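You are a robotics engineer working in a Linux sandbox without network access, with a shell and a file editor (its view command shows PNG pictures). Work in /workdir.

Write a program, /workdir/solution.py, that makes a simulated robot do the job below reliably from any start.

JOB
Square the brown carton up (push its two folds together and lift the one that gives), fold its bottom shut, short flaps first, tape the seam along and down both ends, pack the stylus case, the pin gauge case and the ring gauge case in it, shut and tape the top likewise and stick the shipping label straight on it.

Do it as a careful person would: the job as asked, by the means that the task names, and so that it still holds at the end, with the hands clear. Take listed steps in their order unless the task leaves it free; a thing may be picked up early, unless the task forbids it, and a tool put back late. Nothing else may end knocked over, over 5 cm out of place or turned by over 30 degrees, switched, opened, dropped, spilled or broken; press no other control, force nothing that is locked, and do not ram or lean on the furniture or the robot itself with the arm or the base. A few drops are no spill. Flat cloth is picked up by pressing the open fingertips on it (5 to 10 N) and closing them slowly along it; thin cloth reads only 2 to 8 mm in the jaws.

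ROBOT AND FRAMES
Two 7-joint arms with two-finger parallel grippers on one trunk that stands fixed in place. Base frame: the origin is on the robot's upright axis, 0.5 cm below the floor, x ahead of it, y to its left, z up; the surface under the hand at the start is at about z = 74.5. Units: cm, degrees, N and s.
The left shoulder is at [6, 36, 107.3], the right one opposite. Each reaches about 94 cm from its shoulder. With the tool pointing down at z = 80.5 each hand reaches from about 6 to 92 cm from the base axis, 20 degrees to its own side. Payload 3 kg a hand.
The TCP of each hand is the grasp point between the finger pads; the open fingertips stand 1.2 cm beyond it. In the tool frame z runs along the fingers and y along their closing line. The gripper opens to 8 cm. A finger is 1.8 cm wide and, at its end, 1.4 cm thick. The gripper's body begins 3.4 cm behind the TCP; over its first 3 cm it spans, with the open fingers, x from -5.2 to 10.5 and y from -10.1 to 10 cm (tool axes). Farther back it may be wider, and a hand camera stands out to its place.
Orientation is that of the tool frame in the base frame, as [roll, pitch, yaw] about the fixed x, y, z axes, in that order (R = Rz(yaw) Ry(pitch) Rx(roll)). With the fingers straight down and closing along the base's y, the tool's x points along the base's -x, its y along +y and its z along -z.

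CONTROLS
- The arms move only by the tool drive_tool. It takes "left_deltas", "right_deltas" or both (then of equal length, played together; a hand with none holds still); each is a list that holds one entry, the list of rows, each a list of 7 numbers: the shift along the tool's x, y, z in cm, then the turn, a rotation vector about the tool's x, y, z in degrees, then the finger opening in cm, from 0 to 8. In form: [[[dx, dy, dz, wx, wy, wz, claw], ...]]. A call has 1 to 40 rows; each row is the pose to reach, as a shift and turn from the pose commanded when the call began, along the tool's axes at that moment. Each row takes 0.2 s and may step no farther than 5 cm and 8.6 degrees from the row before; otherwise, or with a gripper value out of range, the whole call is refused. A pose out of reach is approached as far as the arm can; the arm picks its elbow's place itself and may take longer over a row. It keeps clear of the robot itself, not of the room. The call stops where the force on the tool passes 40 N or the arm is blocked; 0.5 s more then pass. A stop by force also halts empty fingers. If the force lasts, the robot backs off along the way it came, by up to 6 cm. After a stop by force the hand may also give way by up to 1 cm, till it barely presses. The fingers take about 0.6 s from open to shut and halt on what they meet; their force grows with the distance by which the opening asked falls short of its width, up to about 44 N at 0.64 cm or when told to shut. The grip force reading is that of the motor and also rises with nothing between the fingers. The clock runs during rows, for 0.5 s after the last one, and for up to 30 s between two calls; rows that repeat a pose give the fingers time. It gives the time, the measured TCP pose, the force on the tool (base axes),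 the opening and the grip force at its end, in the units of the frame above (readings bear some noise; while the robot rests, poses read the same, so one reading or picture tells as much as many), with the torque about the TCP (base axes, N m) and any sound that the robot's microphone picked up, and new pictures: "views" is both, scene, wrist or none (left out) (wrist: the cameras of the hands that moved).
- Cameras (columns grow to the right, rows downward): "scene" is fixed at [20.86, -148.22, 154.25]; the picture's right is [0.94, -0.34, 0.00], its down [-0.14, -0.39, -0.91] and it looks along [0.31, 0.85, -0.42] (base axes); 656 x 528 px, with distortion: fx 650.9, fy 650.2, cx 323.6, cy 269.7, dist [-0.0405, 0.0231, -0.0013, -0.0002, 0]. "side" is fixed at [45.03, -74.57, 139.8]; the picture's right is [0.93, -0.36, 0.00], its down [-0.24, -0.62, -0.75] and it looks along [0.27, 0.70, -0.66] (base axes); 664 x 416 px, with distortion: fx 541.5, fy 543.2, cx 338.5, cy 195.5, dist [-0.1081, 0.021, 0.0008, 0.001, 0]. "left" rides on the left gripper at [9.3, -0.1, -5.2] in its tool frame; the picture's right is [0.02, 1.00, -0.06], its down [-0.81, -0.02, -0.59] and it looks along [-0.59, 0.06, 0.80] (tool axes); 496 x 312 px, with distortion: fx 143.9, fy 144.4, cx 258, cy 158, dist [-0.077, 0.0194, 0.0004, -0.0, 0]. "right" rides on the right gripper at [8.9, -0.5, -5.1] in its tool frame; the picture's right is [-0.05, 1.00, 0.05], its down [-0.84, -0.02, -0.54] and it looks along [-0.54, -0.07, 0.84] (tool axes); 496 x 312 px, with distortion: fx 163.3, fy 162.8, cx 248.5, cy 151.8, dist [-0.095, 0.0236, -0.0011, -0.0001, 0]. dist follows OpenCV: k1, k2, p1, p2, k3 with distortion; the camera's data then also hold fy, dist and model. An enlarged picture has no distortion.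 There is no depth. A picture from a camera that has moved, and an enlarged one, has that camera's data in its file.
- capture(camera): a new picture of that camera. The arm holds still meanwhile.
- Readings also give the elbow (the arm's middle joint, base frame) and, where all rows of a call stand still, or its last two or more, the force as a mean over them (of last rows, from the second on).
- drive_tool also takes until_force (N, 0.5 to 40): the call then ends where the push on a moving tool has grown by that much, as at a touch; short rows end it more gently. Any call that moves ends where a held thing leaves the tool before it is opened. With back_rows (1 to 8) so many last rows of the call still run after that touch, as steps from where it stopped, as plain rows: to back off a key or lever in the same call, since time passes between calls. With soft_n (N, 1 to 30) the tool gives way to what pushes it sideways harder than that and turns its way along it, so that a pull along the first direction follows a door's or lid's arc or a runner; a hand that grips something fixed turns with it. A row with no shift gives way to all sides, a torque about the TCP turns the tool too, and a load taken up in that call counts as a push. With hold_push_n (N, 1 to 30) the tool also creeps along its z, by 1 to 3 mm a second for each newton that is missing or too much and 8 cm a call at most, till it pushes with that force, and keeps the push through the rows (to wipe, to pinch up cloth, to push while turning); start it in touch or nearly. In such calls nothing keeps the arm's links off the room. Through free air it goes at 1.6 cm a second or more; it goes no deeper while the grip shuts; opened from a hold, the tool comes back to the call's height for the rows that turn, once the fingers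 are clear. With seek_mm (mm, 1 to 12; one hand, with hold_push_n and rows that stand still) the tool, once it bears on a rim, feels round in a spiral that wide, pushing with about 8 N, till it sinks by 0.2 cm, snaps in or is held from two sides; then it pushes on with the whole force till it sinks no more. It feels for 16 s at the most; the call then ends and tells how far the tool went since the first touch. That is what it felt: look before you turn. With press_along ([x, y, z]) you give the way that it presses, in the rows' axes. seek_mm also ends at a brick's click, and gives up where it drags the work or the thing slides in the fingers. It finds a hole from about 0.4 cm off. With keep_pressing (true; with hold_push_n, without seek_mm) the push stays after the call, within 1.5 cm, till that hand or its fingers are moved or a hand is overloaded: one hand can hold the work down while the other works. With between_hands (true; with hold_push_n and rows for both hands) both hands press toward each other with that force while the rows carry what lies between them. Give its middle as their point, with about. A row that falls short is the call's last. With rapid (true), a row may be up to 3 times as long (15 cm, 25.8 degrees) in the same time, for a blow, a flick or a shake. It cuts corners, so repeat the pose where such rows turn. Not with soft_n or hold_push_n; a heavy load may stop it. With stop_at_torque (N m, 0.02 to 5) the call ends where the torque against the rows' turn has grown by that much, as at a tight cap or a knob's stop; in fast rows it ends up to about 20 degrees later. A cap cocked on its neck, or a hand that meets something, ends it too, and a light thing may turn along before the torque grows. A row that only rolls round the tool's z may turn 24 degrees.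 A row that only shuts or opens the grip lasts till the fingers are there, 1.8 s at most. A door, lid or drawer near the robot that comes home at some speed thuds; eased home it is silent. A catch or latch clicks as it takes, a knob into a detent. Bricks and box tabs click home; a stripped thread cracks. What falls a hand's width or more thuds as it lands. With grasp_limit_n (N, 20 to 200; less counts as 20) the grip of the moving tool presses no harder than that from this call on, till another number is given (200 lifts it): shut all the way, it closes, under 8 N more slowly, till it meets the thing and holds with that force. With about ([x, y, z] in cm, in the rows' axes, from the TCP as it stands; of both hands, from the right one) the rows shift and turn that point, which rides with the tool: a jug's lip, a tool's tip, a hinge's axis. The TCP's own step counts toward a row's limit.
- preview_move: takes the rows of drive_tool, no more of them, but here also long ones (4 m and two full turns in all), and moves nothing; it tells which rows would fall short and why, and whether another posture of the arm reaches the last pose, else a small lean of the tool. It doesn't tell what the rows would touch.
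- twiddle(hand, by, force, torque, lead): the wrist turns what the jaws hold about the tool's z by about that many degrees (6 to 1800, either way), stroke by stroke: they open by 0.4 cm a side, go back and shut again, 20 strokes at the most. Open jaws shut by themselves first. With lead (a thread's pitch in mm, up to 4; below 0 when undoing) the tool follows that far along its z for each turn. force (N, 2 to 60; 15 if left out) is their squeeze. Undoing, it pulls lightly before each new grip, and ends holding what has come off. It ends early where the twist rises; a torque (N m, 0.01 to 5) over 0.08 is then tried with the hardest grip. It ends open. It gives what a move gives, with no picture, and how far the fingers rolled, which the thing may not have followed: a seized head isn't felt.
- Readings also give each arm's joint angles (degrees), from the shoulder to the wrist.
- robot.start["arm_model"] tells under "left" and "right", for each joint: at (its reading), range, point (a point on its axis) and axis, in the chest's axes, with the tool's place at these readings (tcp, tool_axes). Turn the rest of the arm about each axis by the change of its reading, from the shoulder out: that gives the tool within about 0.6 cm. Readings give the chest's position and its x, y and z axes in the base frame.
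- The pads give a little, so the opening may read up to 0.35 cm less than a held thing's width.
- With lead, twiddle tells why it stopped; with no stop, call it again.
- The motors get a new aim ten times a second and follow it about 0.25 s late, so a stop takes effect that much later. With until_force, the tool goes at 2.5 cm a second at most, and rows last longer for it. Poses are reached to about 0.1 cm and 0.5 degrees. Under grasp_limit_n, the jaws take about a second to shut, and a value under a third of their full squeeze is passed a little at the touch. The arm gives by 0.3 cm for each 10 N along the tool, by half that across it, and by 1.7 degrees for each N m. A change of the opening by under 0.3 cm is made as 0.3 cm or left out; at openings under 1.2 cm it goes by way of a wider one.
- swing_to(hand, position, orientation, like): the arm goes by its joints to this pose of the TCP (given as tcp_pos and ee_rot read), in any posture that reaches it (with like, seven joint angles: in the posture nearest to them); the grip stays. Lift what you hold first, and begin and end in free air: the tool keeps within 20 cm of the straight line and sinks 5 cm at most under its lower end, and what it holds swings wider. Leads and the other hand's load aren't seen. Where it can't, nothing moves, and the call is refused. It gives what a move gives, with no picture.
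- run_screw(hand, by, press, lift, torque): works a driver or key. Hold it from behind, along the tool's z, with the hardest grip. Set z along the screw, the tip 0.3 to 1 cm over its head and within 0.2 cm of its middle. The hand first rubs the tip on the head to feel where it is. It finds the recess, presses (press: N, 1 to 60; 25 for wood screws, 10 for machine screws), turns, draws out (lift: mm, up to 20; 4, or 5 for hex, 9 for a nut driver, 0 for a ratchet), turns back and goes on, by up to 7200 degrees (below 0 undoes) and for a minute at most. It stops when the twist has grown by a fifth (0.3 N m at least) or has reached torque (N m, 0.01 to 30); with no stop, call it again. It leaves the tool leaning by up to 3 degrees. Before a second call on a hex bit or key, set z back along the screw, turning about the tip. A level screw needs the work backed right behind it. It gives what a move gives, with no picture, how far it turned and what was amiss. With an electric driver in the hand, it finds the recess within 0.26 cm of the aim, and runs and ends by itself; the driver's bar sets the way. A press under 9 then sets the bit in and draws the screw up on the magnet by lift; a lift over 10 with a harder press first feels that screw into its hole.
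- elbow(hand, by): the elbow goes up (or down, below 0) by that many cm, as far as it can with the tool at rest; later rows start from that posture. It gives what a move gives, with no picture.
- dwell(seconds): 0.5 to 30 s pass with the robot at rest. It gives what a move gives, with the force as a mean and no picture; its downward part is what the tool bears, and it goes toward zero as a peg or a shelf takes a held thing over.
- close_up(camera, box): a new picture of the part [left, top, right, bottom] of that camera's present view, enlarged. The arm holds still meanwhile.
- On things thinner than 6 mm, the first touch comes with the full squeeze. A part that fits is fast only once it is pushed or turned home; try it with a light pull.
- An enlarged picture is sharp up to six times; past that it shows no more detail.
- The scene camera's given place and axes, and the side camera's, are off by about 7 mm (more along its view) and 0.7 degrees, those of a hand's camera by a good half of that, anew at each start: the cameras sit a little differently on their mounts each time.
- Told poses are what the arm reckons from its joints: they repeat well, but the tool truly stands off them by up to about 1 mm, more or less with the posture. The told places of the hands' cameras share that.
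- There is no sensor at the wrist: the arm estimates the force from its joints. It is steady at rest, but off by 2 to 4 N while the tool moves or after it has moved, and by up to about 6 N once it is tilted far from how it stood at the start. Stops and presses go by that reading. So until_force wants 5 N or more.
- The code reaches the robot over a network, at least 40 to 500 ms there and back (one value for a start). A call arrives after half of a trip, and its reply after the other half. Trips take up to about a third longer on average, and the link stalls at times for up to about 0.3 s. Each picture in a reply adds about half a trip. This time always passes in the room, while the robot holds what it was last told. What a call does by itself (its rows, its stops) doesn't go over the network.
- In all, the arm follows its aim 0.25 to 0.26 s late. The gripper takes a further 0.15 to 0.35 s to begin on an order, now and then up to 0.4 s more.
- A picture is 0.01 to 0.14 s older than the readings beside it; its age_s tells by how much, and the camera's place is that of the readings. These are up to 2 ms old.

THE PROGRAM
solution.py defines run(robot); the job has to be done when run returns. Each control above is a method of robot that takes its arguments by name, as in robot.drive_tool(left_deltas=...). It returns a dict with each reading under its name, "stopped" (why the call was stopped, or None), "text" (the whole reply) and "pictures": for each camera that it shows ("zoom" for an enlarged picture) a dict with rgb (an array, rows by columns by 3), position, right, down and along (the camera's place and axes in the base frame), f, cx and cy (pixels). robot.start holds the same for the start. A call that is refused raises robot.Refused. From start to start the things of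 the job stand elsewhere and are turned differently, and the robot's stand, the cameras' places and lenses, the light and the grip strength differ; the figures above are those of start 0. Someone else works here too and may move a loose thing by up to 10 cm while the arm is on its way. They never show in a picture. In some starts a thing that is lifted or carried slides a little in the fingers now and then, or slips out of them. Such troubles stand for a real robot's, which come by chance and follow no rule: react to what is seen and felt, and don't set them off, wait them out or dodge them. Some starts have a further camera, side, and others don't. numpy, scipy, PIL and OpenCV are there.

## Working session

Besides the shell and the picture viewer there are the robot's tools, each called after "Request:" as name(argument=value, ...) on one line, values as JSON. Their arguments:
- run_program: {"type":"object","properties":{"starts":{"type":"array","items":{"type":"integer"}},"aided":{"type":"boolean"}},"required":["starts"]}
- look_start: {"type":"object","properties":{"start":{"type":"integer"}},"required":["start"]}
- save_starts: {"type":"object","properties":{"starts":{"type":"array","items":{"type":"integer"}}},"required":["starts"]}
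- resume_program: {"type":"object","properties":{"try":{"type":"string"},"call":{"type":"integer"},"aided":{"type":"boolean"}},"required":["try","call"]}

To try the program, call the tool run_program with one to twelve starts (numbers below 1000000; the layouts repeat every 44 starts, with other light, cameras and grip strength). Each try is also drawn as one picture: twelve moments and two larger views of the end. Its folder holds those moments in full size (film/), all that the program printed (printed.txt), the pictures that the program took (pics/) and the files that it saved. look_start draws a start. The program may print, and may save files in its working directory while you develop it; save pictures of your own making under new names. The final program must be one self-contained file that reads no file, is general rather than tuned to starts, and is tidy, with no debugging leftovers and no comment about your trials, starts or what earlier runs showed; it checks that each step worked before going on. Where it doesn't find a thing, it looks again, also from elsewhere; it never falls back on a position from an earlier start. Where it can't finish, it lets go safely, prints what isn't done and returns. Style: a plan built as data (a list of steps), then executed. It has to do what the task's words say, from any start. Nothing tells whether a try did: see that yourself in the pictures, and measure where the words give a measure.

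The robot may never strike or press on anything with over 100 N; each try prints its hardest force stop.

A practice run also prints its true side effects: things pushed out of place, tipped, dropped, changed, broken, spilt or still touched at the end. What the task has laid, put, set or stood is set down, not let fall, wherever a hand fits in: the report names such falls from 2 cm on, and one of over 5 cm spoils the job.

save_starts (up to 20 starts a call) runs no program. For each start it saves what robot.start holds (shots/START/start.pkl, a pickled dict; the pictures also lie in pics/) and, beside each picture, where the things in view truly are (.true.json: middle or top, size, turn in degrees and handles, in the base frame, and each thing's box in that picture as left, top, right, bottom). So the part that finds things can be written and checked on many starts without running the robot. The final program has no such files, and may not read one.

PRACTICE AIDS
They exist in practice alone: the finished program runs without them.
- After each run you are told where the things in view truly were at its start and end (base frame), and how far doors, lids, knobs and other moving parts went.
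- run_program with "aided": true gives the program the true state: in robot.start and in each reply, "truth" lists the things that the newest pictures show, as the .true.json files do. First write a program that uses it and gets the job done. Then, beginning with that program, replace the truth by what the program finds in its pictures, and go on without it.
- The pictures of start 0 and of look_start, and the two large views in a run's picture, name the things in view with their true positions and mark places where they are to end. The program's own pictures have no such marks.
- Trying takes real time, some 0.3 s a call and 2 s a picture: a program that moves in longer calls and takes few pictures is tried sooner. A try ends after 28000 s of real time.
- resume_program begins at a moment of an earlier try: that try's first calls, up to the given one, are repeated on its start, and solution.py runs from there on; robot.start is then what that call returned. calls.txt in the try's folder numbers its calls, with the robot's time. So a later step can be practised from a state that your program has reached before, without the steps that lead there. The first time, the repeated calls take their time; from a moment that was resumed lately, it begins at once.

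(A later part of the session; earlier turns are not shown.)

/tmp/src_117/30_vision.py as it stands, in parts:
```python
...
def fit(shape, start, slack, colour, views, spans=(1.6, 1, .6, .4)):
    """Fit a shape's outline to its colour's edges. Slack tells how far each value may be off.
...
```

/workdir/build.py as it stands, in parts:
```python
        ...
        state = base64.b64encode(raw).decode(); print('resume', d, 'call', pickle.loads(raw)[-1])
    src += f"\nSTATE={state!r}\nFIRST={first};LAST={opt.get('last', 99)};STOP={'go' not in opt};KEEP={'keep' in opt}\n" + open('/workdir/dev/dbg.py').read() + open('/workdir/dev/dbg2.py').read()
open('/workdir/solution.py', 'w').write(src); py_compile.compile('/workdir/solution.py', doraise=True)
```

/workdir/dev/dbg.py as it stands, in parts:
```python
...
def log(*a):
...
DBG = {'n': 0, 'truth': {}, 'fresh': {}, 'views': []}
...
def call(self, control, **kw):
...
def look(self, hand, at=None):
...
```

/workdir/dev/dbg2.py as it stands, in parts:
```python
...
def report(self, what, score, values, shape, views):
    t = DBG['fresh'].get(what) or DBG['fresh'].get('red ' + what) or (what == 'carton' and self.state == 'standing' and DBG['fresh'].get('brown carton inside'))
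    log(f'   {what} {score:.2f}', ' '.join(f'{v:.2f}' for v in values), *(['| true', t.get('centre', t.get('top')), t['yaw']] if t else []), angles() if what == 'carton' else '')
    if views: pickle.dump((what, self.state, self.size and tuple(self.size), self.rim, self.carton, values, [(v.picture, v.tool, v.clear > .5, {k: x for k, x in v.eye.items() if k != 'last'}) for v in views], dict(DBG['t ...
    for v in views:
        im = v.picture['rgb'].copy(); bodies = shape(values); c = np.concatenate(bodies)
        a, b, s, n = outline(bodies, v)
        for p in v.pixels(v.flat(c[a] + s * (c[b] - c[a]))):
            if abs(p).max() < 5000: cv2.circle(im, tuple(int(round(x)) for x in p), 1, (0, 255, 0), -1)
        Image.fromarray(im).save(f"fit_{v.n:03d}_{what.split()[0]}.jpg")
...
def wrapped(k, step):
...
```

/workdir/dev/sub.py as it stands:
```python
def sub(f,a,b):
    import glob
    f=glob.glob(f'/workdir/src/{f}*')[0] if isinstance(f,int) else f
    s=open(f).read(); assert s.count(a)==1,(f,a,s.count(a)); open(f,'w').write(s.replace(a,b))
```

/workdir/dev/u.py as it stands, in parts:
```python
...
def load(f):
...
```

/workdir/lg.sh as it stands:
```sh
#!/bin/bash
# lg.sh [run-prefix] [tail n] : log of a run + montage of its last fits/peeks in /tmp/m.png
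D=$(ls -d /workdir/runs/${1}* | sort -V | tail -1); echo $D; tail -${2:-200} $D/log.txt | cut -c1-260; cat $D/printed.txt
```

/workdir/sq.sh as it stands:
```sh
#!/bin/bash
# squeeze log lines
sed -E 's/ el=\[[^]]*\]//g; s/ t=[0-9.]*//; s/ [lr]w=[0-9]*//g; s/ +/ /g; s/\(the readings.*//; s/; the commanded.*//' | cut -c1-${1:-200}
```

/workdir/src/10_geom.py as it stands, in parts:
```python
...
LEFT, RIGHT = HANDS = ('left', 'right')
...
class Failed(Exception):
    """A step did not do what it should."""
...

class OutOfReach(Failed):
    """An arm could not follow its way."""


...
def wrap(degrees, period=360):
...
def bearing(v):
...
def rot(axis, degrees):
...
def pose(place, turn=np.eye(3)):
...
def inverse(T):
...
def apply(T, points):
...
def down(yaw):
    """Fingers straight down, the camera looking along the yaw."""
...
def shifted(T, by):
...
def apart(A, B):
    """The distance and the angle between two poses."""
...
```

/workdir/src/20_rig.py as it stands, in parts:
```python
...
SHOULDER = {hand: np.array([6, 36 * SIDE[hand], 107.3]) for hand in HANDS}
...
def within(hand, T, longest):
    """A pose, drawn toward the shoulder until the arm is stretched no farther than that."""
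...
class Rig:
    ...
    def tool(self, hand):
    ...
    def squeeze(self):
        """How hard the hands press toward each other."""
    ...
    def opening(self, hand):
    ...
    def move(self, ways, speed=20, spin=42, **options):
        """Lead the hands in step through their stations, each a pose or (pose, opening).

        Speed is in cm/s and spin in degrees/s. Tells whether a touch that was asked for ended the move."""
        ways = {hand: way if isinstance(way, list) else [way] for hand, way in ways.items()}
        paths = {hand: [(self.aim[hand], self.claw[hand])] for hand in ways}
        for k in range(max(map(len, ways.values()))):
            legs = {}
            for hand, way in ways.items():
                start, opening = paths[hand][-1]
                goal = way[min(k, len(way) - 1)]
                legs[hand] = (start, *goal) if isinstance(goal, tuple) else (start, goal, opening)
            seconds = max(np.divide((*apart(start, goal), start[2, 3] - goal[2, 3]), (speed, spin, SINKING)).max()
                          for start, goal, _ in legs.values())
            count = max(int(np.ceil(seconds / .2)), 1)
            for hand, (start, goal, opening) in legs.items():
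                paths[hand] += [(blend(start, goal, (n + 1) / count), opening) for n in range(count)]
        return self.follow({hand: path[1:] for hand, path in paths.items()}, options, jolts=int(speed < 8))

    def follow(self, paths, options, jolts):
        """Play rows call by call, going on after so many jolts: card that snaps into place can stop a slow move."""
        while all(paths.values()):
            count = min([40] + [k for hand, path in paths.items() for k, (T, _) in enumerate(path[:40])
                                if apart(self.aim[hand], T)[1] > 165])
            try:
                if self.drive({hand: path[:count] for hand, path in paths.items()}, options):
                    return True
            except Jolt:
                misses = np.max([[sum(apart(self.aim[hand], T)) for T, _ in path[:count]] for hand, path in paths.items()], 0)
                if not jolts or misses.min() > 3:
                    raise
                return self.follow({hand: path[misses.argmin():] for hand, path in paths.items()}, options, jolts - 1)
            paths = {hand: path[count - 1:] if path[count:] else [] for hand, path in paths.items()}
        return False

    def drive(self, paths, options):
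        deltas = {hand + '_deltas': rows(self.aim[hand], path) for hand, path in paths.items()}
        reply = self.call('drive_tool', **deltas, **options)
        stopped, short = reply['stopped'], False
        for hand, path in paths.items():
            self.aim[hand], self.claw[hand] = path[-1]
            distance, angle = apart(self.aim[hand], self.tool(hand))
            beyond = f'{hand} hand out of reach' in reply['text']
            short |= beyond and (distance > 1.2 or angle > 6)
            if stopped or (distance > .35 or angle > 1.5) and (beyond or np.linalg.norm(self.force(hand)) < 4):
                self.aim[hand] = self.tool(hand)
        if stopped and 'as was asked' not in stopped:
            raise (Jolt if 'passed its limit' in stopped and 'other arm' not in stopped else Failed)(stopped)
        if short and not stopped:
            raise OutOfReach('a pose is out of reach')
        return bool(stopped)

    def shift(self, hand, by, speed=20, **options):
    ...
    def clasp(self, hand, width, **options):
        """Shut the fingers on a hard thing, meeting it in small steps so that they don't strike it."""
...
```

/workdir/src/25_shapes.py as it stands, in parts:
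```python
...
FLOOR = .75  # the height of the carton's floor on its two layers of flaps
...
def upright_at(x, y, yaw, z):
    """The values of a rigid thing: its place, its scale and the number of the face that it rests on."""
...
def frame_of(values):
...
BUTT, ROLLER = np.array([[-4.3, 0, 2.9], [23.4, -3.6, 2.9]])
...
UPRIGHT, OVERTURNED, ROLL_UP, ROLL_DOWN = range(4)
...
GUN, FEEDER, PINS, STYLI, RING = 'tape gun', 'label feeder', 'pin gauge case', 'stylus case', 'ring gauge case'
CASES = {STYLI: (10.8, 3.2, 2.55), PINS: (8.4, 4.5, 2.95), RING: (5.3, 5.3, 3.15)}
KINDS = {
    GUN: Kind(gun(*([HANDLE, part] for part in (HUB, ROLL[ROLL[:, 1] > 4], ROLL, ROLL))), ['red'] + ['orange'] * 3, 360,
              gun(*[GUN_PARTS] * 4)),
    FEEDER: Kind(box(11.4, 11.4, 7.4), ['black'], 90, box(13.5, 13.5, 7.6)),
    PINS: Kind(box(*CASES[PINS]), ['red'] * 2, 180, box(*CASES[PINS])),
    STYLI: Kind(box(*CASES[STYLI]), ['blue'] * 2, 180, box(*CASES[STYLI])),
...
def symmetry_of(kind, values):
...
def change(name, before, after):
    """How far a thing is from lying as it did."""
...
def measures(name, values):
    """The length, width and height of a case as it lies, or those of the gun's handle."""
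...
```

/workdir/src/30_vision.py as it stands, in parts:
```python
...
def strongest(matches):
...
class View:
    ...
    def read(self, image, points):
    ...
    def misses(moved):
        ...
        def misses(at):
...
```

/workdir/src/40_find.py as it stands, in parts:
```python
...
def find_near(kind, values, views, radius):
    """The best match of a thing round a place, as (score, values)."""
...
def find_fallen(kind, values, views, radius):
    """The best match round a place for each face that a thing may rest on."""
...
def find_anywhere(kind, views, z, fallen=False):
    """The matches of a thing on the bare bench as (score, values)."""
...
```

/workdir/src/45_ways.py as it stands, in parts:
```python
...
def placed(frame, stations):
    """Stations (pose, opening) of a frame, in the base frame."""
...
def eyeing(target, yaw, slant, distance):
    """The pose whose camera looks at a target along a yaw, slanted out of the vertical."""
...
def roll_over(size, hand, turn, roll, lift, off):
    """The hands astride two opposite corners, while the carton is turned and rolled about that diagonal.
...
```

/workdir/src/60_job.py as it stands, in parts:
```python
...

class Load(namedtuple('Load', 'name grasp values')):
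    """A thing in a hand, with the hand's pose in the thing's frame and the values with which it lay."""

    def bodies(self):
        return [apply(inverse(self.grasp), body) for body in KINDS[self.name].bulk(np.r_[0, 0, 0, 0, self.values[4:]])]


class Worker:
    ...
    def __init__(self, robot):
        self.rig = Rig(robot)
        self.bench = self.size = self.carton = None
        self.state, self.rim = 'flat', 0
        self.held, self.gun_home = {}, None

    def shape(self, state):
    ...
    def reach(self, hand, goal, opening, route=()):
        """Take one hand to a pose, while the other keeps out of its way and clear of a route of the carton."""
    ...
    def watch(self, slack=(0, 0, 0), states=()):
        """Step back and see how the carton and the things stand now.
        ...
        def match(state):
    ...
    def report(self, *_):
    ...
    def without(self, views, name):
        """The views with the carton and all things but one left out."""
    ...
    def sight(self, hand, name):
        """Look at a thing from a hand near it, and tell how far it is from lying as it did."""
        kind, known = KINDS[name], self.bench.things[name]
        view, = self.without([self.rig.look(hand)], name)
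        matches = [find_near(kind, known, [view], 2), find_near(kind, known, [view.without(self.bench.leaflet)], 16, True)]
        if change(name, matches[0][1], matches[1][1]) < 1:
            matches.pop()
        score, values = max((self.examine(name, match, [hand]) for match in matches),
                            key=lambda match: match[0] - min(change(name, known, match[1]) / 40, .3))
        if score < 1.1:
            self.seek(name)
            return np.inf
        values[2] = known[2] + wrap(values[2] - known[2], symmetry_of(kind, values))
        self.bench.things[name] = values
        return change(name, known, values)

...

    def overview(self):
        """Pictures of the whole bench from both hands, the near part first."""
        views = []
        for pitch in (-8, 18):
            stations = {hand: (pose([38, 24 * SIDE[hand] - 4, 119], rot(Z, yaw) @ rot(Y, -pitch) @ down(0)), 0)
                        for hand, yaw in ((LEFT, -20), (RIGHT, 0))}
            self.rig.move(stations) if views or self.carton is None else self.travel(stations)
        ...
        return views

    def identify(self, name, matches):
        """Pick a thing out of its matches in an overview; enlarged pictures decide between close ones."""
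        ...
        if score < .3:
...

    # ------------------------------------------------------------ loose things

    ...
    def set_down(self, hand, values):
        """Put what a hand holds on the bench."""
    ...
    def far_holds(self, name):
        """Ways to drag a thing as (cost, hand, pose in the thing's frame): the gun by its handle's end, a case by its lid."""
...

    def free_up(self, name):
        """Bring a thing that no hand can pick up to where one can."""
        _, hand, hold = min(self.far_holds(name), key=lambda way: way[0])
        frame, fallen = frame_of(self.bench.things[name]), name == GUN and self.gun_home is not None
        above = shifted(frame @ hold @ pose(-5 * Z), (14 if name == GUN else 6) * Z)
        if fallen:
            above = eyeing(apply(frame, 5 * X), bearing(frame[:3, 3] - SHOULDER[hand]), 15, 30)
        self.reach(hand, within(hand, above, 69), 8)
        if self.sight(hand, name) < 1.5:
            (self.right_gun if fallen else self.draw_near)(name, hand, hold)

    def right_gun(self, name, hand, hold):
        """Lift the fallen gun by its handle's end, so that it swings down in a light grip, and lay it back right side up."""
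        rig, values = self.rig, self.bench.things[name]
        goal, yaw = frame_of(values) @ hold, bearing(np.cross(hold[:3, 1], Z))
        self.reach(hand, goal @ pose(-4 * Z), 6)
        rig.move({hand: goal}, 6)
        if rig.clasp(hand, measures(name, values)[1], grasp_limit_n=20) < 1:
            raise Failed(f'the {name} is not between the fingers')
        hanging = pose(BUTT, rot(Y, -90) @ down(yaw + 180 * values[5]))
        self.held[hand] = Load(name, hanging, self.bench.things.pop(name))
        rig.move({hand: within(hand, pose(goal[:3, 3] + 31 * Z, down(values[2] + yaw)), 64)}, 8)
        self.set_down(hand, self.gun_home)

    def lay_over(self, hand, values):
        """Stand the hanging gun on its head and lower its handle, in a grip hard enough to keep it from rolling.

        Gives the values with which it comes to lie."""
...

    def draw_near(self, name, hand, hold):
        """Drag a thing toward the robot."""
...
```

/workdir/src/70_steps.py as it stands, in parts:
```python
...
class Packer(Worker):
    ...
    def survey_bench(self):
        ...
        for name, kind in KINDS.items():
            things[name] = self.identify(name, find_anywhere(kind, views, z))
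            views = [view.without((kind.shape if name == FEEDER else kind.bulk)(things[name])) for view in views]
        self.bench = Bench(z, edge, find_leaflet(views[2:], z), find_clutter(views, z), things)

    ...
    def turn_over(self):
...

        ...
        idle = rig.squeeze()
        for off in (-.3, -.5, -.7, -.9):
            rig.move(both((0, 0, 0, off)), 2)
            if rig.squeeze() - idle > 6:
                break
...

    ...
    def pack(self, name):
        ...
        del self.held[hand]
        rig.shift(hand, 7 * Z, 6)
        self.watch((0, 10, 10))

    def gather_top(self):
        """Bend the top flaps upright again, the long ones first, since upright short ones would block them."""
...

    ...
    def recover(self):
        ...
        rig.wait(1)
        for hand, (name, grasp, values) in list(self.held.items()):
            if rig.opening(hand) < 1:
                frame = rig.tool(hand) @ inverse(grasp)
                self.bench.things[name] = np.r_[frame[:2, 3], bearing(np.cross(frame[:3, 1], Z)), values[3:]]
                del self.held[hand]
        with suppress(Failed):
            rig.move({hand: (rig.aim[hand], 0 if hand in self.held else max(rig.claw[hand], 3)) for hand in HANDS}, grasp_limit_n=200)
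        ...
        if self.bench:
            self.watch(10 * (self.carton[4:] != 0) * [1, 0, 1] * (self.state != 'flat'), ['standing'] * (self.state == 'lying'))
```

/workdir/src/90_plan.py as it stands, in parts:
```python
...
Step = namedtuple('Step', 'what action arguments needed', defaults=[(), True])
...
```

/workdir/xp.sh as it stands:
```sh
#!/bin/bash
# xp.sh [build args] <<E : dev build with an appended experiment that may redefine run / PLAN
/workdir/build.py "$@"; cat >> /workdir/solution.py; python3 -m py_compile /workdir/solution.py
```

```bash
cd /workdir && python3 - <<'E'
exec(open('dev/sub.py').read())
s=open('src/60_job.py').read()
a=s.index("        matches = [find_near(kind, known, [view], 2), find_near"); b=s.index("    def overview(")
s=s[:a]+'''        matches = [find_near(kind, known, [view], 2), *find_fallen(kind, known, [view.without(self.bench.leaflet)], 16)]
        score, values = self.identify(name, likely(name, known, matches), [hand])
        if score < 1:
            self.seek(name)
            return np.inf
        values[2] = known[2] + wrap(values[2] - known[2], symmetry_of(kind, values))
        self.bench.things[name] = values
        return change(name, known, values)

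    def seek(self, name):
        """Search the whole bench for a thing."""
        kind, known, views = KINDS[name], self.bench.things[name], self.without(self.overview(), name)
        matches = find_anywhere(kind, views, self.bench.z, True) + find_fallen(kind, known, views, 22)
        self.bench.things[name] = self.identify(name, likely(name, known, matches, 300))[1]

'''+s[b:]
a=s.index("    def identify("); b=s.index("    # ------------------------------------------------------------ loose things")
s=s[:a]+'''    def identify(self, name, matches, hands=HANDS):
        """Pick a thing out of its matches: the best ones are refined in enlarged pictures, which add to their scores."""
        def examine(score, values):
            self.report(name, score, values, kind.shape, [])
            views = [self.rig.look(hand, np.concatenate(kind.shape(values))) for hand in hands]
            support, values = fit(kind.shape, values, [1, 1, 10, 0, .05], kind.colours[int(values[5])], views, (1, .6, .4, .3))
            self.report(name, support, values, kind.shape, views)
            return score + support, values
        kind, matches = KINDS[name], sorted(matches, key=lambda match: -match[0])
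        rivals = [(score, values) for k, (score, values) in enumerate(matches)
                  if score > matches[0][0] - .25 and all(change(name, better, values) > 2 for _, better in matches[:k])]
        best = strongest(examine(*rival) for rival in rivals[:5])
        self.report(name + ' found', *best, None, [])
        return best

'''+s[b:]
s=s.replace('''class Load(namedtuple''','''def likely(name, known, matches, scale=50):
    """Matches of a thing, marked down by how far they are from where it was."""
    return [(score - min(change(name, known, values) / scale, .25), values) for score, values in matches]


class Load(namedtuple''')
a=s.index("    def free_up(self, name):"); b=s.index("    def right_gun(")
s=s[:a]+'''    def free_up(self, name):
        """Bring a thing that no hand can pick up to where one can."""
        values, fallen = self.bench.things[name], name == GUN and self.gun_home is not None
        _, hand, hold = min(self.far_holds(name), key=lambda way: way[0])
        above = shifted(frame_of(values) @ hold @ pose(-5 * Z), (14 if name == GUN else 6) * Z)
        if fallen:
            above = eyeing(apply(frame_of(values), 5 * X), bearing(values[[0, 1, 3]] - SHOULDER[hand]), 15, 32)
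        self.reach(hand, within(hand, above, 69), 8)
        if self.sight(hand, name) > 1.5:
            return
        if not fallen:
            self.draw_near(name, hand, hold)
        elif values[5] in (ROLL_UP, ROLL_DOWN):
            self.tip_gun()
        else:
            self.right_gun(hold)

    def tip_gun(self):
        """Push the gun that stands on edge over onto its plate."""
        values = self.bench.things[GUN]
        frame, over = frame_of(values), Y if values[5] == ROLL_UP else -Y
        way = [pose(apply(frame, [11.5, 0, 9.7] + by * over), down(wrap(values[2], 180))) for by in (-7, 7)]
        self.reach(RIGHT, way[0], 0)
        self.rig.move({RIGHT: [way[1], shifted(way[1], 6 * Z)]}, 5)
        values[:2], values[5] = apply(frame, 7 * over)[:2], UPRIGHT

'''+s[b:]
a=s.index("    def right_gun("); b=s.index("    def lay_over(")
s=s[:a]+'''    def right_gun(self, hold):
        """Lift the fallen gun by its handle's end, so that it swings down in a light grip, and lay it back right side up."""
        rig, values = self.rig, self.bench.things[GUN]
        goal, yaw = frame_of(values) @ hold, bearing(np.cross(hold[:3, 1], Z))
        self.reach(RIGHT, goal @ pose(-4 * Z), 6)
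        if rig.move({RIGHT: goal}, 6, until_force=12) or rig.clasp(RIGHT, measures(GUN, values)[1], grasp_limit_n=20) < 1:
            raise Failed('the tape gun is not between the fingers')
        hanging = pose(BUTT, rot(Y, -90) @ down(yaw + 180 * values[5]))
        self.held[RIGHT] = Load(GUN, hanging, self.bench.things.pop(GUN))
        rig.move({RIGHT: within(RIGHT, pose(goal[:3, 3] + 31 * Z, down(values[2] + yaw)), 64)}, 8)
        self.set_down(RIGHT, self.gun_home)

'''+s[b:]
open('src/60_job.py','w').write(s)
sub(70,"""            things[name] = self.identify(name, find_anywhere(kind, views, z))
""","""            score, things[name] = self.identify(name, find_anywhere(kind, views, z))
            if score < .7:
                raise Failed(f'the {name} is not to be seen')
""")
sub(70,"""        for hand, (name, grasp, values) in list(self.held.items()):
            if rig.opening(hand) < 1:
                frame = rig.tool(hand) @ inverse(grasp)
                self.bench.things[name] = np.r_[frame[:2, 3], bearing(np.cross(frame[:3, 1], Z)), values[3:]]
                del self.held[hand]
""","""        for hand in [hand for hand in self.held if rig.opening(hand) < 1]:
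            name, grasp, values = self.held.pop(hand)
            frame = rig.tool(hand) @ inverse(grasp)
            self.bench.things[name] = np.r_[frame[:2, 3], bearing(np.cross(frame[:3, 1], Z)), values[3:]]
            self.lost.append(name)
""")
sub(70,"""['standing'] * (self.state == 'lying'))
""","""['standing'] * (self.state == 'lying'))
        while self.lost:
            self.seek(self.lost.pop())
""")
sub(60,"self.held, self.gun_home = {}, None","self.held, self.lost, self.gun_home = {}, [], None")
sub('dev/dbg2.py',"t = DBG['fresh'].get(what) or DBG['fresh'].get('red ' + what)","w = what.replace(' found', ''); t = DBG['truth'].get(w) or DBG['truth'].get('red ' + w)")
E
./build.py go && echo ok
```

```text
ok
```

```bash
cd /workdir; ./xp.sh from=117_start3:9 <<'E'
def fn(p):
    rig, size, frame = p.rig, p.size, p.frame(15)
    turn = 90 - bearing(np.add(size, .8)) - p.carton[2]
    def both(*steps): return placed(frame, {hand: [roll_over(size, hand, *step) for step in steps] for hand in HANDS})
    roll = min(range(0, 181), key=lambda r: apart(both((turn, r, 10, -.7))[LEFT][0][0], rig.aim[LEFT])[1]); log('roll', roll, size)
    def tell():
        for h in HANDS: rig.look(h)
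        rig.call('capture', camera='scene')
        log([(n[13:], t.get('centre'), t.get('now')) for n, t in DBG['fresh'].items() if 'wall' in n or n == 'brown carton'])
    tell()
    for off in (-.9, -1.1, -1.3):
        rig.move(both((turn, roll, 10, off)), 2); log('squeeze', rig.squeeze())
        if rig.squeeze() > 7: break
    tell()
    rig.move(both(*((turn, r, 10, off) for r in np.linspace(roll, 180, 14)), (turn, 180, 2, off)), 6, 25)
    tell()
PLAN = [wrapped(9, Step('x', fn))]
E
```

```text
resume /workdir/runs/117_start3 call 198
```

Request:
resume_program(try="117_start3", call=204, aided=true)

```text
start 3: the program ran to its end; ended at 497 s after 10 calls; force stops 0; side effects: parcel is still touched; parcel right is still touched; parcel back is still touched; parcel left is still touched; picture: runs/119_start3/film.png
truly, at the start (base frame, cm): brown carton middle [58.8, -8.5, 74.4], turned 116.0 degrees; stylus case middle [60.1, 24.7, 75.5], turned -117.0 degrees; brown carton inside top [62.6, -6.6, 81.7], turned 116.0 degrees; pin gauge case middle [52.3, 19.6, 75.7], turned 112.0 degrees; ring gauge case middle [83.9, 13.7, 75.8], turned -46.0 degrees; shipping label middle [82.6, 29.8, 81.8], turned -47.0 degrees; brown carton left top flap middle [52.7, -14.3, 75.1], turned to 0.0 degrees (shut 90.0, open 0.0); brown carton front top flap middle [51.3, -12.2, 74.4], turned to 0.0 degrees (shut 90.0, open 0.0); brown carton left wall middle [59.9, -10.7, 75.1], turned to 2.0 degrees (shut 90.0, open 0.0); brown carton back top flap middle [45.0, 0.6, 75.3], turned to 0.0 degrees (shut 90.0, open 0.0); brown carton back wall middle [52.6, 4.3, 75.3], turned to 178.0 degrees (shut 90.0, open 0.0); brown carton left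 bottom flap middle [67.2, -7.2, 75.1], turned to 0.0 degrees (shut 90.0, open 0.0); brown carton right top flap middle [44.2, 3.0, 74.7], turned to -0.0 degrees (shut 90.0, open 0.0); brown carton front bottom flap middle [66.4, -4.7, 74.4], turned to 0.0 degrees (shut 90.0, open 0.0); brown carton right wall middle [51.4, 6.6, 74.7], turned to 2.0 degrees (shut 90.0, open 0.0); brown carton back bottom flap middle [60.1, 8.0, 75.3], turned to 0.0 degrees (shut 90.0, open 0.0)
truly, at the end (base frame, cm): brown carton middle [67.1, -3.8, 95.4], turned -65.0 degrees; stylus case middle [60.1, 24.7, 75.5], turned -117.0 degrees; brown carton inside top [67.0, -8.3, 88.3], turned -65.0 degrees; pin gauge case middle [51.9, 40.1, 75.7], turned 169.0 degrees; ring gauge case middle [68.0, 41.8, 75.8], turned -75.0 degrees; shipping label middle [82.6, 29.8, 81.8], turned -47.0 degrees; brown carton right wall middle [67.2, -16.0, 95.7], turned to 90.1 degrees (shut 90.0, open 0.0); brown carton left wall middle [60.1, -0.6, 85.9], turned to 90.1 degrees (shut 90.0, open 0.0); brown carton right top flap middle [60.7, -16.0, 100.5], turned to 0.0 degrees (shut 90.0, open 0.0); brown carton left top flap middle [53.6, -0.5, 90.7], turned to 0.0 degrees (shut 90.0, open 0.0); brown carton back wall middle [60.2, -12.8, 86.2], turned to 89.9 degrees (shut 90.0, open 0.0); brown carton front top flap middle [60.3, -3.8, 100.4], turned to 0.9 degrees (shut 90.0, open 0.0); brown carton back top flap middle [53.4, -12.7, 91.2], turned to 0.3 degrees (shut 90.0, open 0.0); brown carton left bottom flap middle [64.9, -3.5, 85.1], turned to 89.9 degrees (shut 90.0, open 0.0); brown carton right bottom flap middle [69.4, -13.2, 91.3], turned to 89.9 degrees (shut 90.0, open 0.0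); brown carton front bottom flap middle [69.2, -6.1, 90.3], turned to 90.2 degrees (shut 90.0, open 0.0)
truly, parts that move: brown carton left top flap turns from 90 (shut) to 0 (open) degrees: 0 at the start, 0 to 0 on the way, 0 at the end; brown carton front top flap turns from 90 (shut) to 0 (open) degrees: 0 at the start, -1.8 to 2.6 on the way, 0.9 at the end; brown carton left wall turns from 90 (shut) to 0 (open) degrees: 2 at the start, 2 to 134.7 on the way, 90.1 at the end; brown carton back top flap turns from 90 (shut) to 0 (open) degrees: 0 at the start, 0 to 2.4 on the way, 0.3 at the end; brown carton back wall turns from 90 (shut) to 0 (open) degrees: 178 at the start, 45.3 to 178 on the way, 89.9 at the end; brown carton left bottom flap turns from 90 (shut) to 0 (open) degrees: 0 at the start, 0 to 105.2 on the way, 89.9 at the end; brown carton right top flap turns from 90 (shut) to 0 (open) degrees: -0 at the start, -0 to -0 on the way, 0 at the end; brown carton front bottom flap turns from 90 (shut) to 0 (open) degrees: 0 at the start, 0 to 90.3 on the way, 90.2 at the end
```

```bash
cd /workdir && ./lg.sh 119 | ./sq.sh 250
```

```text
/workdir/runs/119_start3
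== 9 x (call 198)
roll 76 Size(length=np.float64(19.35205907714634), width=np.float64(14.252059077146317), height=np.float64(9.623894284246822))
[('', [63.9, -4.1, 99.1], None), ('left wall', [64.6, -0.7, 87.4], 89.9), ('right wall', [63.6, -16.3, 99.2], 89.9), ('back wall', [64.3, -12.9, 87.5], 90.1)]
#202 l:[61.4 3.9 92.8] e=0.88 F=[ 2 14 -3] g=3.0 r:[ 61.3 -20.6 93.2] e=0.69 F=[ -0 -14 1] g=3.1 @68.2,-8.4,94.1,-97 
squeeze 14.04317970069907
[('', [63.1, -3.8, 99.1], None), ('right wall', [63.1, -16.0, 99.5], 90.1), ('left wall', [65.0, -0.7, 87.4], 90.1), ('back wall', [65.0, -12.9, 87.8], 89.9)]
#206 l:[61 4 92.5] e=7.57 F=[-0 4 -0] g=3.0 r:[ 61.1 -20.6 92.9] e=7.97 F=[-1 -4 2] g=3.0 @67,-8.3,88.4,-65 stopped in row 13 (right hand): the held thing left the tool
!! Failed('stopped in row 13 (right hand): the held thing left the tool
```

```bash
cd /workdir && python3 - <<'E'
exec(open('dev/sub.py').read())
sub(10,'''class OutOfReach(Failed):''','''class FalseAlarm(Jolt):
    """Open fingers that no longer bear on the carton have stopped a move, as if they had lost a load."""


class OutOfReach(Failed):''')
sub(20,"""            except Jolt:
""","""            except Jolt as jolt:
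                jolts -= .2 if isinstance(jolt, FalseAlarm) else 1
""")
sub(20,"if not jolts or misses.min() > 3:","if jolts < 0 or misses.min() > 4:")
sub(20,"options, jolts - 1)","options, jolts)")
sub(20,"jolts=int(speed < 8))","jolts=.9 + (speed < 8))")
sub(20,"""        if stopped and 'as was asked' not in stopped:
""","""        if stopped and any(f'({hand} hand): the held thing left' in stopped and self.claw[hand] > 2 for hand in paths):
            raise FalseAlarm(stopped)
        if stopped and 'as was asked' not in stopped:
""")
sub(70,"for off in (-.3, -.5, -.7, -.9):","for off in (-.3, -.45, -.6, -.75, -.9):")
sub(70,"rig.squeeze() - idle > 6:","rig.squeeze() - idle > 5.5:")
sub(70,'''    def gather_top(self):''','''    def lies_inside(self, name):
        """Tell whether a case is seen to lie in the open carton."""
        floor = self.carton[[0, 1, 3]] + FLOOR * Z
        self.reach(RIGHT, within(RIGHT, eyeing(floor, bearing(floor - SHOULDER[RIGHT]), 6, 32), 66), 8)
        matches = find_fallen(KINDS[name], upright_at(*floor[:2], 0, floor[2]), [self.rig.look(RIGHT)], 8)
        return self.identify(name, matches, [RIGHT])[0] > 1.1

    def gather_top(self):''')
sub(70,"""            self.seek(self.lost.pop())
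""","""            name = self.lost.pop()
            if name in CASES and self.carton[5] < -30 and self.lies_inside(name):
                del self.bench.things[name]
            else:
                self.seek(name)
""")
sub(70,"""        rig.shift(hand, 7 * Z, 6)
        self.watch((0, 10, 10))
""","""        rig.shift(hand, 7 * Z, 6)
        self.watch((0, 10, 10))
        [self.lies_inside(case) for case in (CASES if name == RING else [RING] * (name == PINS))]  # dev
""")
E
./build.py go
```

```text
(no output)
```

Request:
run_program(starts=[13,14,15,16,17,18,19,20,22,24])

```text
start 13: the program ran to its end; ended at 1002 s after 442 calls; force stops 0; side effects: none; picture: runs/120_start13/film.png
truly, at the start (base frame, cm): stylus case middle [46.8, 17.2, 74.7], turned 68.0 degrees; brown carton inside top [66.8, -7.2, 81.3], turned -105.0 degrees; pin gauge case middle [63.1, 11.6, 74.9], turned -57.0 degrees; ring gauge case middle [77.5, 11.3, 75.0], turned 23.0 degrees; shipping label middle [80.0, 23.4, 80.9], turned -92.0 degrees; brown carton back bottom flap middle [58.7, -20.5, 74.5], turned to 0.0 degrees (shut 90.0, open 0.0); brown carton right bottom flap middle [58.8, -21.9, 73.9], turned to -0.0 degrees (shut 90.0, open 0.0); brown carton back wall middle [67.5, -22.9, 74.5], turned to 178.0 degrees (shut 90.0, open 0.0); brown carton right wall middle [67.2, -24.1, 73.9], turned to 2.0 degrees (shut 90.0, open 0.0); brown carton front bottom flap middle [62.5, -6.1, 73.6], turned to 0.0 degrees (shut 90.0, open 0.0); brown carton left bottom flap middle [63.2, -5.0, 74.2], turned to 0.0 degrees (shut 90.0, open 0.0); brown carton back top flap middle [76.3, -25.2, 74.5], turned to 0.0 degrees (shut 90.0, open 0.0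); brown carton right top flap middle [75.6, -26.3, 73.9], turned to -0.0 degrees (shut 90.0, open 0.0); brown carton left wall middle [71.6, -7.2, 74.2], turned to 2.0 degrees (shut 90.0, open 0.0); label feeder middle [82.6, 23.3, 77.2], turned -92.0 degrees; red tape gun middle [69.3, -43.4, 76.3], turned -14.0 degrees
truly, at the end (base frame, cm): brown carton middle [59.5, -17.8, 78.9], turned -170.0 degrees; stylus case middle [63.1, -8.3, 75.4], turned -84.0 degrees; brown carton inside top [58.2, -10.3, 74.2], turned -170.0 degrees; pin gauge case middle [53.1, -10.1, 75.6], turned 103.0 degrees; ring gauge case middle [58.3, -8.2, 75.7], turned 103.0 degrees; shipping label middle [58.4, -13.0, 84.3], turned -80.0 degrees; brown carton back top flap middle [57.5, -6.5, 84.1], turned to 90.2 degrees (shut 90.0, open 0.0); brown carton right top flap middle [53.1, -11.1, 83.8], turned to 89.9 degrees (shut 90.0, open 0.0); brown carton front top flap middle [58.8, -14.1, 84.1], turned to 90.3 degrees (shut 90.0, open 0.0); brown carton back wall middle [56.8, -2.7, 78.9], turned to 90.2 degrees (shut 90.0, open 0.0); brown carton right wall middle [49.4, -11.8, 78.9], turned to 89.8 degrees (shut 90.0, open 0.0)
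truly, parts that move: brown carton back bottom flap turns from 90 (shut) to 0 (open) degrees: 0 at the start, 0 to 90.3 on the way, 90 at the end; brown carton right bottom flap turns from 90 (shut) to 0 (open) degrees: -0 at the start, -3.4 to 108.9 on the way, 89.7 at the end; brown carton back wall turns from 90 (shut) to 0 (open) degrees: 178 at the start, 45 to 178 on the way, 90.2 at the end; brown carton right wall turns from 90 (shut) to 0 (open) degrees: 2 at the start, 2 to 135 on the way, 89.8 at the end; brown carton front bottom flap turns from 90 (shut) to 0 (open) degrees: 0 at the start, -0.2 to 90.3 on the way, 90 at the end; brown carton left bottom flap turns from 90 (shut) to 0 (open) degrees: 0 at the start, 0 to 109.8 on the way, 89.7 at the end; brown carton back top flap turns from 90 (shut) to 0 (open) degrees: 0 at the start, -140.5 to 90.4 on the way, 90.2 at the end; brown carton right top flap turns from 90 (shut) to 0 (open) degrees: -0 at the start, -139.2 to 109.8 on the way, 89.9 at the end

start 14: the program ran to its end; ended at 1002 s after 431 calls; force stops 0; side effects: none; picture: runs/120_start14/film.png
truly, at the start (base frame, cm): stylus case middle [64.7, 15.6, 75.8], turned 17.0 degrees; brown carton inside top [67.4, 2.2, 82.6], turned -80.0 degrees; pin gauge case middle [60.5, 29.4, 76.0], turned -37.0 degrees; ring gauge case middle [44.8, 21.2, 76.1], turned -127.0 degrees; shipping label middle [76.5, 26.0, 82.1], turned -77.0 degrees; brown carton back bottom flap middle [65.6, -13.7, 75.7], turned to 0.0 degrees (shut 90.0, open 0.0); brown carton back wall middle [74.1, -12.3, 75.7], turned to 178.0 degrees (shut 90.0, open 0.0); brown carton right bottom flap middle [66.2, -14.6, 75.1], turned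 to -0.0 degrees (shut 90.0, open 0.0); brown carton right wall middle [74.2, -13.2, 75.1], turned to 2.0 degrees (shut 90.0, open 0.0); brown carton back top flap middle [82.5, -10.8, 75.7], turned to 0.0 degrees (shut 90.0, open 0.0); brown carton right top flap middle [82.3, -11.7, 75.1], turned to -0.0 degrees (shut 90.0, open 0.0); brown carton left bottom flap middle [63.2, 2.4, 75.4], turned to 0.0 degrees (shut 90.0, open 0.0); brown carton front bottom flap middle [63.0, 1.4, 74.8], turned to 0.0 degrees (shut 90.0, open 0.0); brown carton left wall middle [71.2, 3.8, 75.4], turned to 2.0 degrees (shut 90.0, open 0.0); brown carton left top flap middle [79.3, 5.2, 75.4], turned to 0.0 degrees (shut 90.0, open 0.0); brown carton front top flap middle [79.8, 4.4, 74.8], turned to 0.0 degrees (shut 90.0, open 0.0)
truly, at the end (base frame, cm): brown carton middle [55.9, -3.8, 79.4], turned 16.0 degrees; stylus case middle [64.0, -7.8, 76.6], turned 104.0 degrees; brown carton inside top [58.1, -11.3, 75.4], turned 16.0 degrees; pin gauge case middle [53.5, -11.0, 76.7], turned 105.0 degrees; ring gauge case middle [58.2, -9.5, 76.8], turned -74.0 degrees; shipping label middle [58.9, -14.3, 84.3], turned -73.0 degrees; brown carton front top flap middle [57.0, -7.6, 84.1], turned to 90.2 degrees (shut 90.0, open 0.0); brown carton left top flap middle [53.5, -12.7, 83.7], turned to 89.9 degrees (shut 90.0, open 0.0); brown carton back top flap middle [59.3, -15.1, 84.1], turned to 90.3 degrees (shut 90.0, open 0.0); brown carton left wall middle [49.7, -13.8, 79.4], turned to 89.6 degrees (shut 90.0, open 0.0)
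truly, parts that move: brown carton back bottom flap turns from 90 (shut) to 0 (open) degrees: 0 at the start, -1.2 to 90.3 on the way, 90 at the end; brown carton back wall turns from 90 (shut) to 0 (open) degrees: 178 at the start, 45 to 178 on the way, 90.4 at the end; brown carton right bottom flap turns from 90 (shut) to 0 (open) degrees: -0 at the start, -2.9 to 107.4 on the way, 89.7 at the end; brown carton right wall turns from 90 (shut) to 0 (open) degrees: 2 at the start, 2 to 135 on the way, 89.6 at the end; brown carton back top flap turns from 90 (shut) to 0 (open) degrees: 0 at the start, -137.2 to 90.3 on the way, 90.3 at the end; brown carton right top flap turns from 90 (shut) to 0 (open) degrees: -0 at the start, -139.2 to 109.3 on the way, 90 at the end; brown carton left bottom flap turns from 90 (shut) to 0 (open) degrees: 0 at the start, 0 to 110 on the way, 89.7 at the end; brown carton front bottom flap turns from 90 (shut) to 0 (open) degrees: 0 at the start, -1.5 to 90.3 on the way, 90 at the end

start 15: the program ran to its end; ended at 803 s after 419 calls; force stops 1, the hardest at 40 N; side effects: none; picture: runs/120_start15/film.png
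truly, at the start (base frame, cm): brown carton middle [64.9, -17.4, 74.0], turned -133.0 degrees; stylus case middle [50.5, -2.0, 75.1], turned -35.0 degrees; brown carton inside top [62.0, -14.7, 80.6], turned -133.0 degrees; pin gauge case middle [67.5, 15.6, 75.3], turned 57.0 degrees; ring gauge case middle [66.6, 6.3, 75.4], turned -123.0 degrees; shipping label middle [86.3, 14.2, 81.4], turned -117.0 degrees; brown carton back bottom flap middle [50.5, -21.2, 74.9], turned to 0.0 degrees (shut 90.0, open 0.0); brown carton back wall middle [56.1, -26.6, 74.9], turned to 178.0 degrees (shut 90.0, open 0.0); brown carton right bottom flap middle [48.7, -23.7, 74.3], turned to -0.0 degrees (shut 90.0, open 0.0); brown carton right wall middle [54.1, -28.8, 74.3], turned to 2.0 degrees (shut 90.0, open 0.0); brown carton front bottom flap middle [59.2, -12.0, 74.0], turned to 0.0 degrees (shut 90.0, open 0.0); brown carton back top flap middle [61.8, -32.0, 74.9], turned to 0.0 degrees (shut 90.0, open 0.0); label feeder middle [88.7, 13.1, 77.6], turned -117.0 degrees; brown carton left bottom flap middle [61.5, -10.1, 74.7], turned to 0.0 degrees (shut 90.0, open 0.0); brown carton right top flap middle [59.5, -33.9, 74.3], turned to -0.0 degrees (shut 90.0, open 0.0); brown carton left wall middle [66.9, -15.2, 74.7], turned to 2.0 degrees (shut 90.0, open 0.0)
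truly, at the end (base frame, cm): brown carton middle [59.0, 2.4, 84.9], turned -168.0 degrees; stylus case middle [48.2, 40.0, 75.1], turned -5.0 degrees; brown carton inside top [60.4, -3.9, 88.9], turned -168.0 degrees; pin gauge case middle [44.1, 53.9, 75.3], turned 143.0 degrees; ring gauge case middle [52.2, 25.9, 75.4], turned -34.0 degrees; shipping label middle [86.3, 14.2, 81.4], turned -117.0 degrees; brown carton right bottom flap middle [54.2, -5.3, 89.1], turned to 90.0 degrees (shut 90.0, open 0.0); brown carton front bottom flap middle [59.7, -0.7, 89.5], turned to 90.4 degrees (shut 90.0, open 0.0); brown carton back bottom flap middle [61.0, -7.2, 89.5], turned to 90.3 degrees (shut 90.0, open 0.0); brown carton right wall middle [51.0, -6.0, 84.9], turned to 89.6 degrees (shut 90.0, open 0.0); brown carton back wall middle [61.7, -10.4, 84.9], turned to 90.4 degrees (shut 90.0, open 0.0); brown carton left bottom flap middle [66.5, -2.6, 89.1], turned to 90.0 degrees (shut 90.0, open 0.0)
truly, parts that move: brown carton back bottom flap turns from 90 (shut) to 0 (open) degrees: 0 at the start, 0 to 90.4 on the way, 90.3 at the end; brown carton back wall turns from 90 (shut) to 0 (open) degrees: 178 at the start, 45 to 178 on the way, 90.4 at the end; brown carton right bottom flap turns from 90 (shut) to 0 (open) degrees: -0 at the start, -3.7 to 110 on the way, 90 at the end; brown carton right wall turns from 90 (shut) to 0 (open) degrees: 2 at the start, 2 to 135 on the way, 89.6 at the end; brown carton front bottom flap turns from 90 (shut) to 0 (open) degrees: 0 at the start, -0.1 to 90.4 on the way, 90.4 at the end; brown carton back top flap turns from 90 (shut) to 0 (open) degrees: 0 at the start, -1.2 to 1.4 on the way, 0.1 at the end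; brown carton left bottom flap turns from 90 (shut) to 0 (open) degrees: 0 at the start, 0 to 110.2 on the way, 90 at the end; brown carton right top flap turns from 90 (shut) to 0 (open) degrees: -0 at the start, -0 to -0 on the way, 0 at the end
Could not clear room for the work: stopped in row 7 (left hand): the held thing left the tool; the commanded pose is now the measured one.
Could not stand it bottom up: the flap is not between the fingers.
Could not stand it bottom up: the flap is not between the fingers.
Could not stand it bottom up: a pose is out of reach.
Could not put the tape gun back: stopped in row 12 (right hand): the held thing left the tool; the commanded pose is now the measured one.
Could not put the tape gun back: the tape gun is not between the fingers.
Could not put the tape gun back: the tape gun is not between the fingers.
Could not put the tape gun back: the tape gun is not between the fingers.
Could not put the tape gun back: the tape gun is not between the fingers.
Could not put the tape gun back: the tape gun is not between the fingers.
Not done: put the tape gun back; turn the carton over; spread the top flaps; pack the stylus case; pack the pin gauge case; pack the ring gauge case; raise the top flaps; fold the short top flaps; fold the long top flaps; tape the top; put the tape gun back; peel the label off the feeder; stick the label on; press the label down; take the hands clear.

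start 16: the program ran to its end; ended at 1147 s after 452 calls; force stops 0; side effects: none; picture: runs/120_start16/film.png
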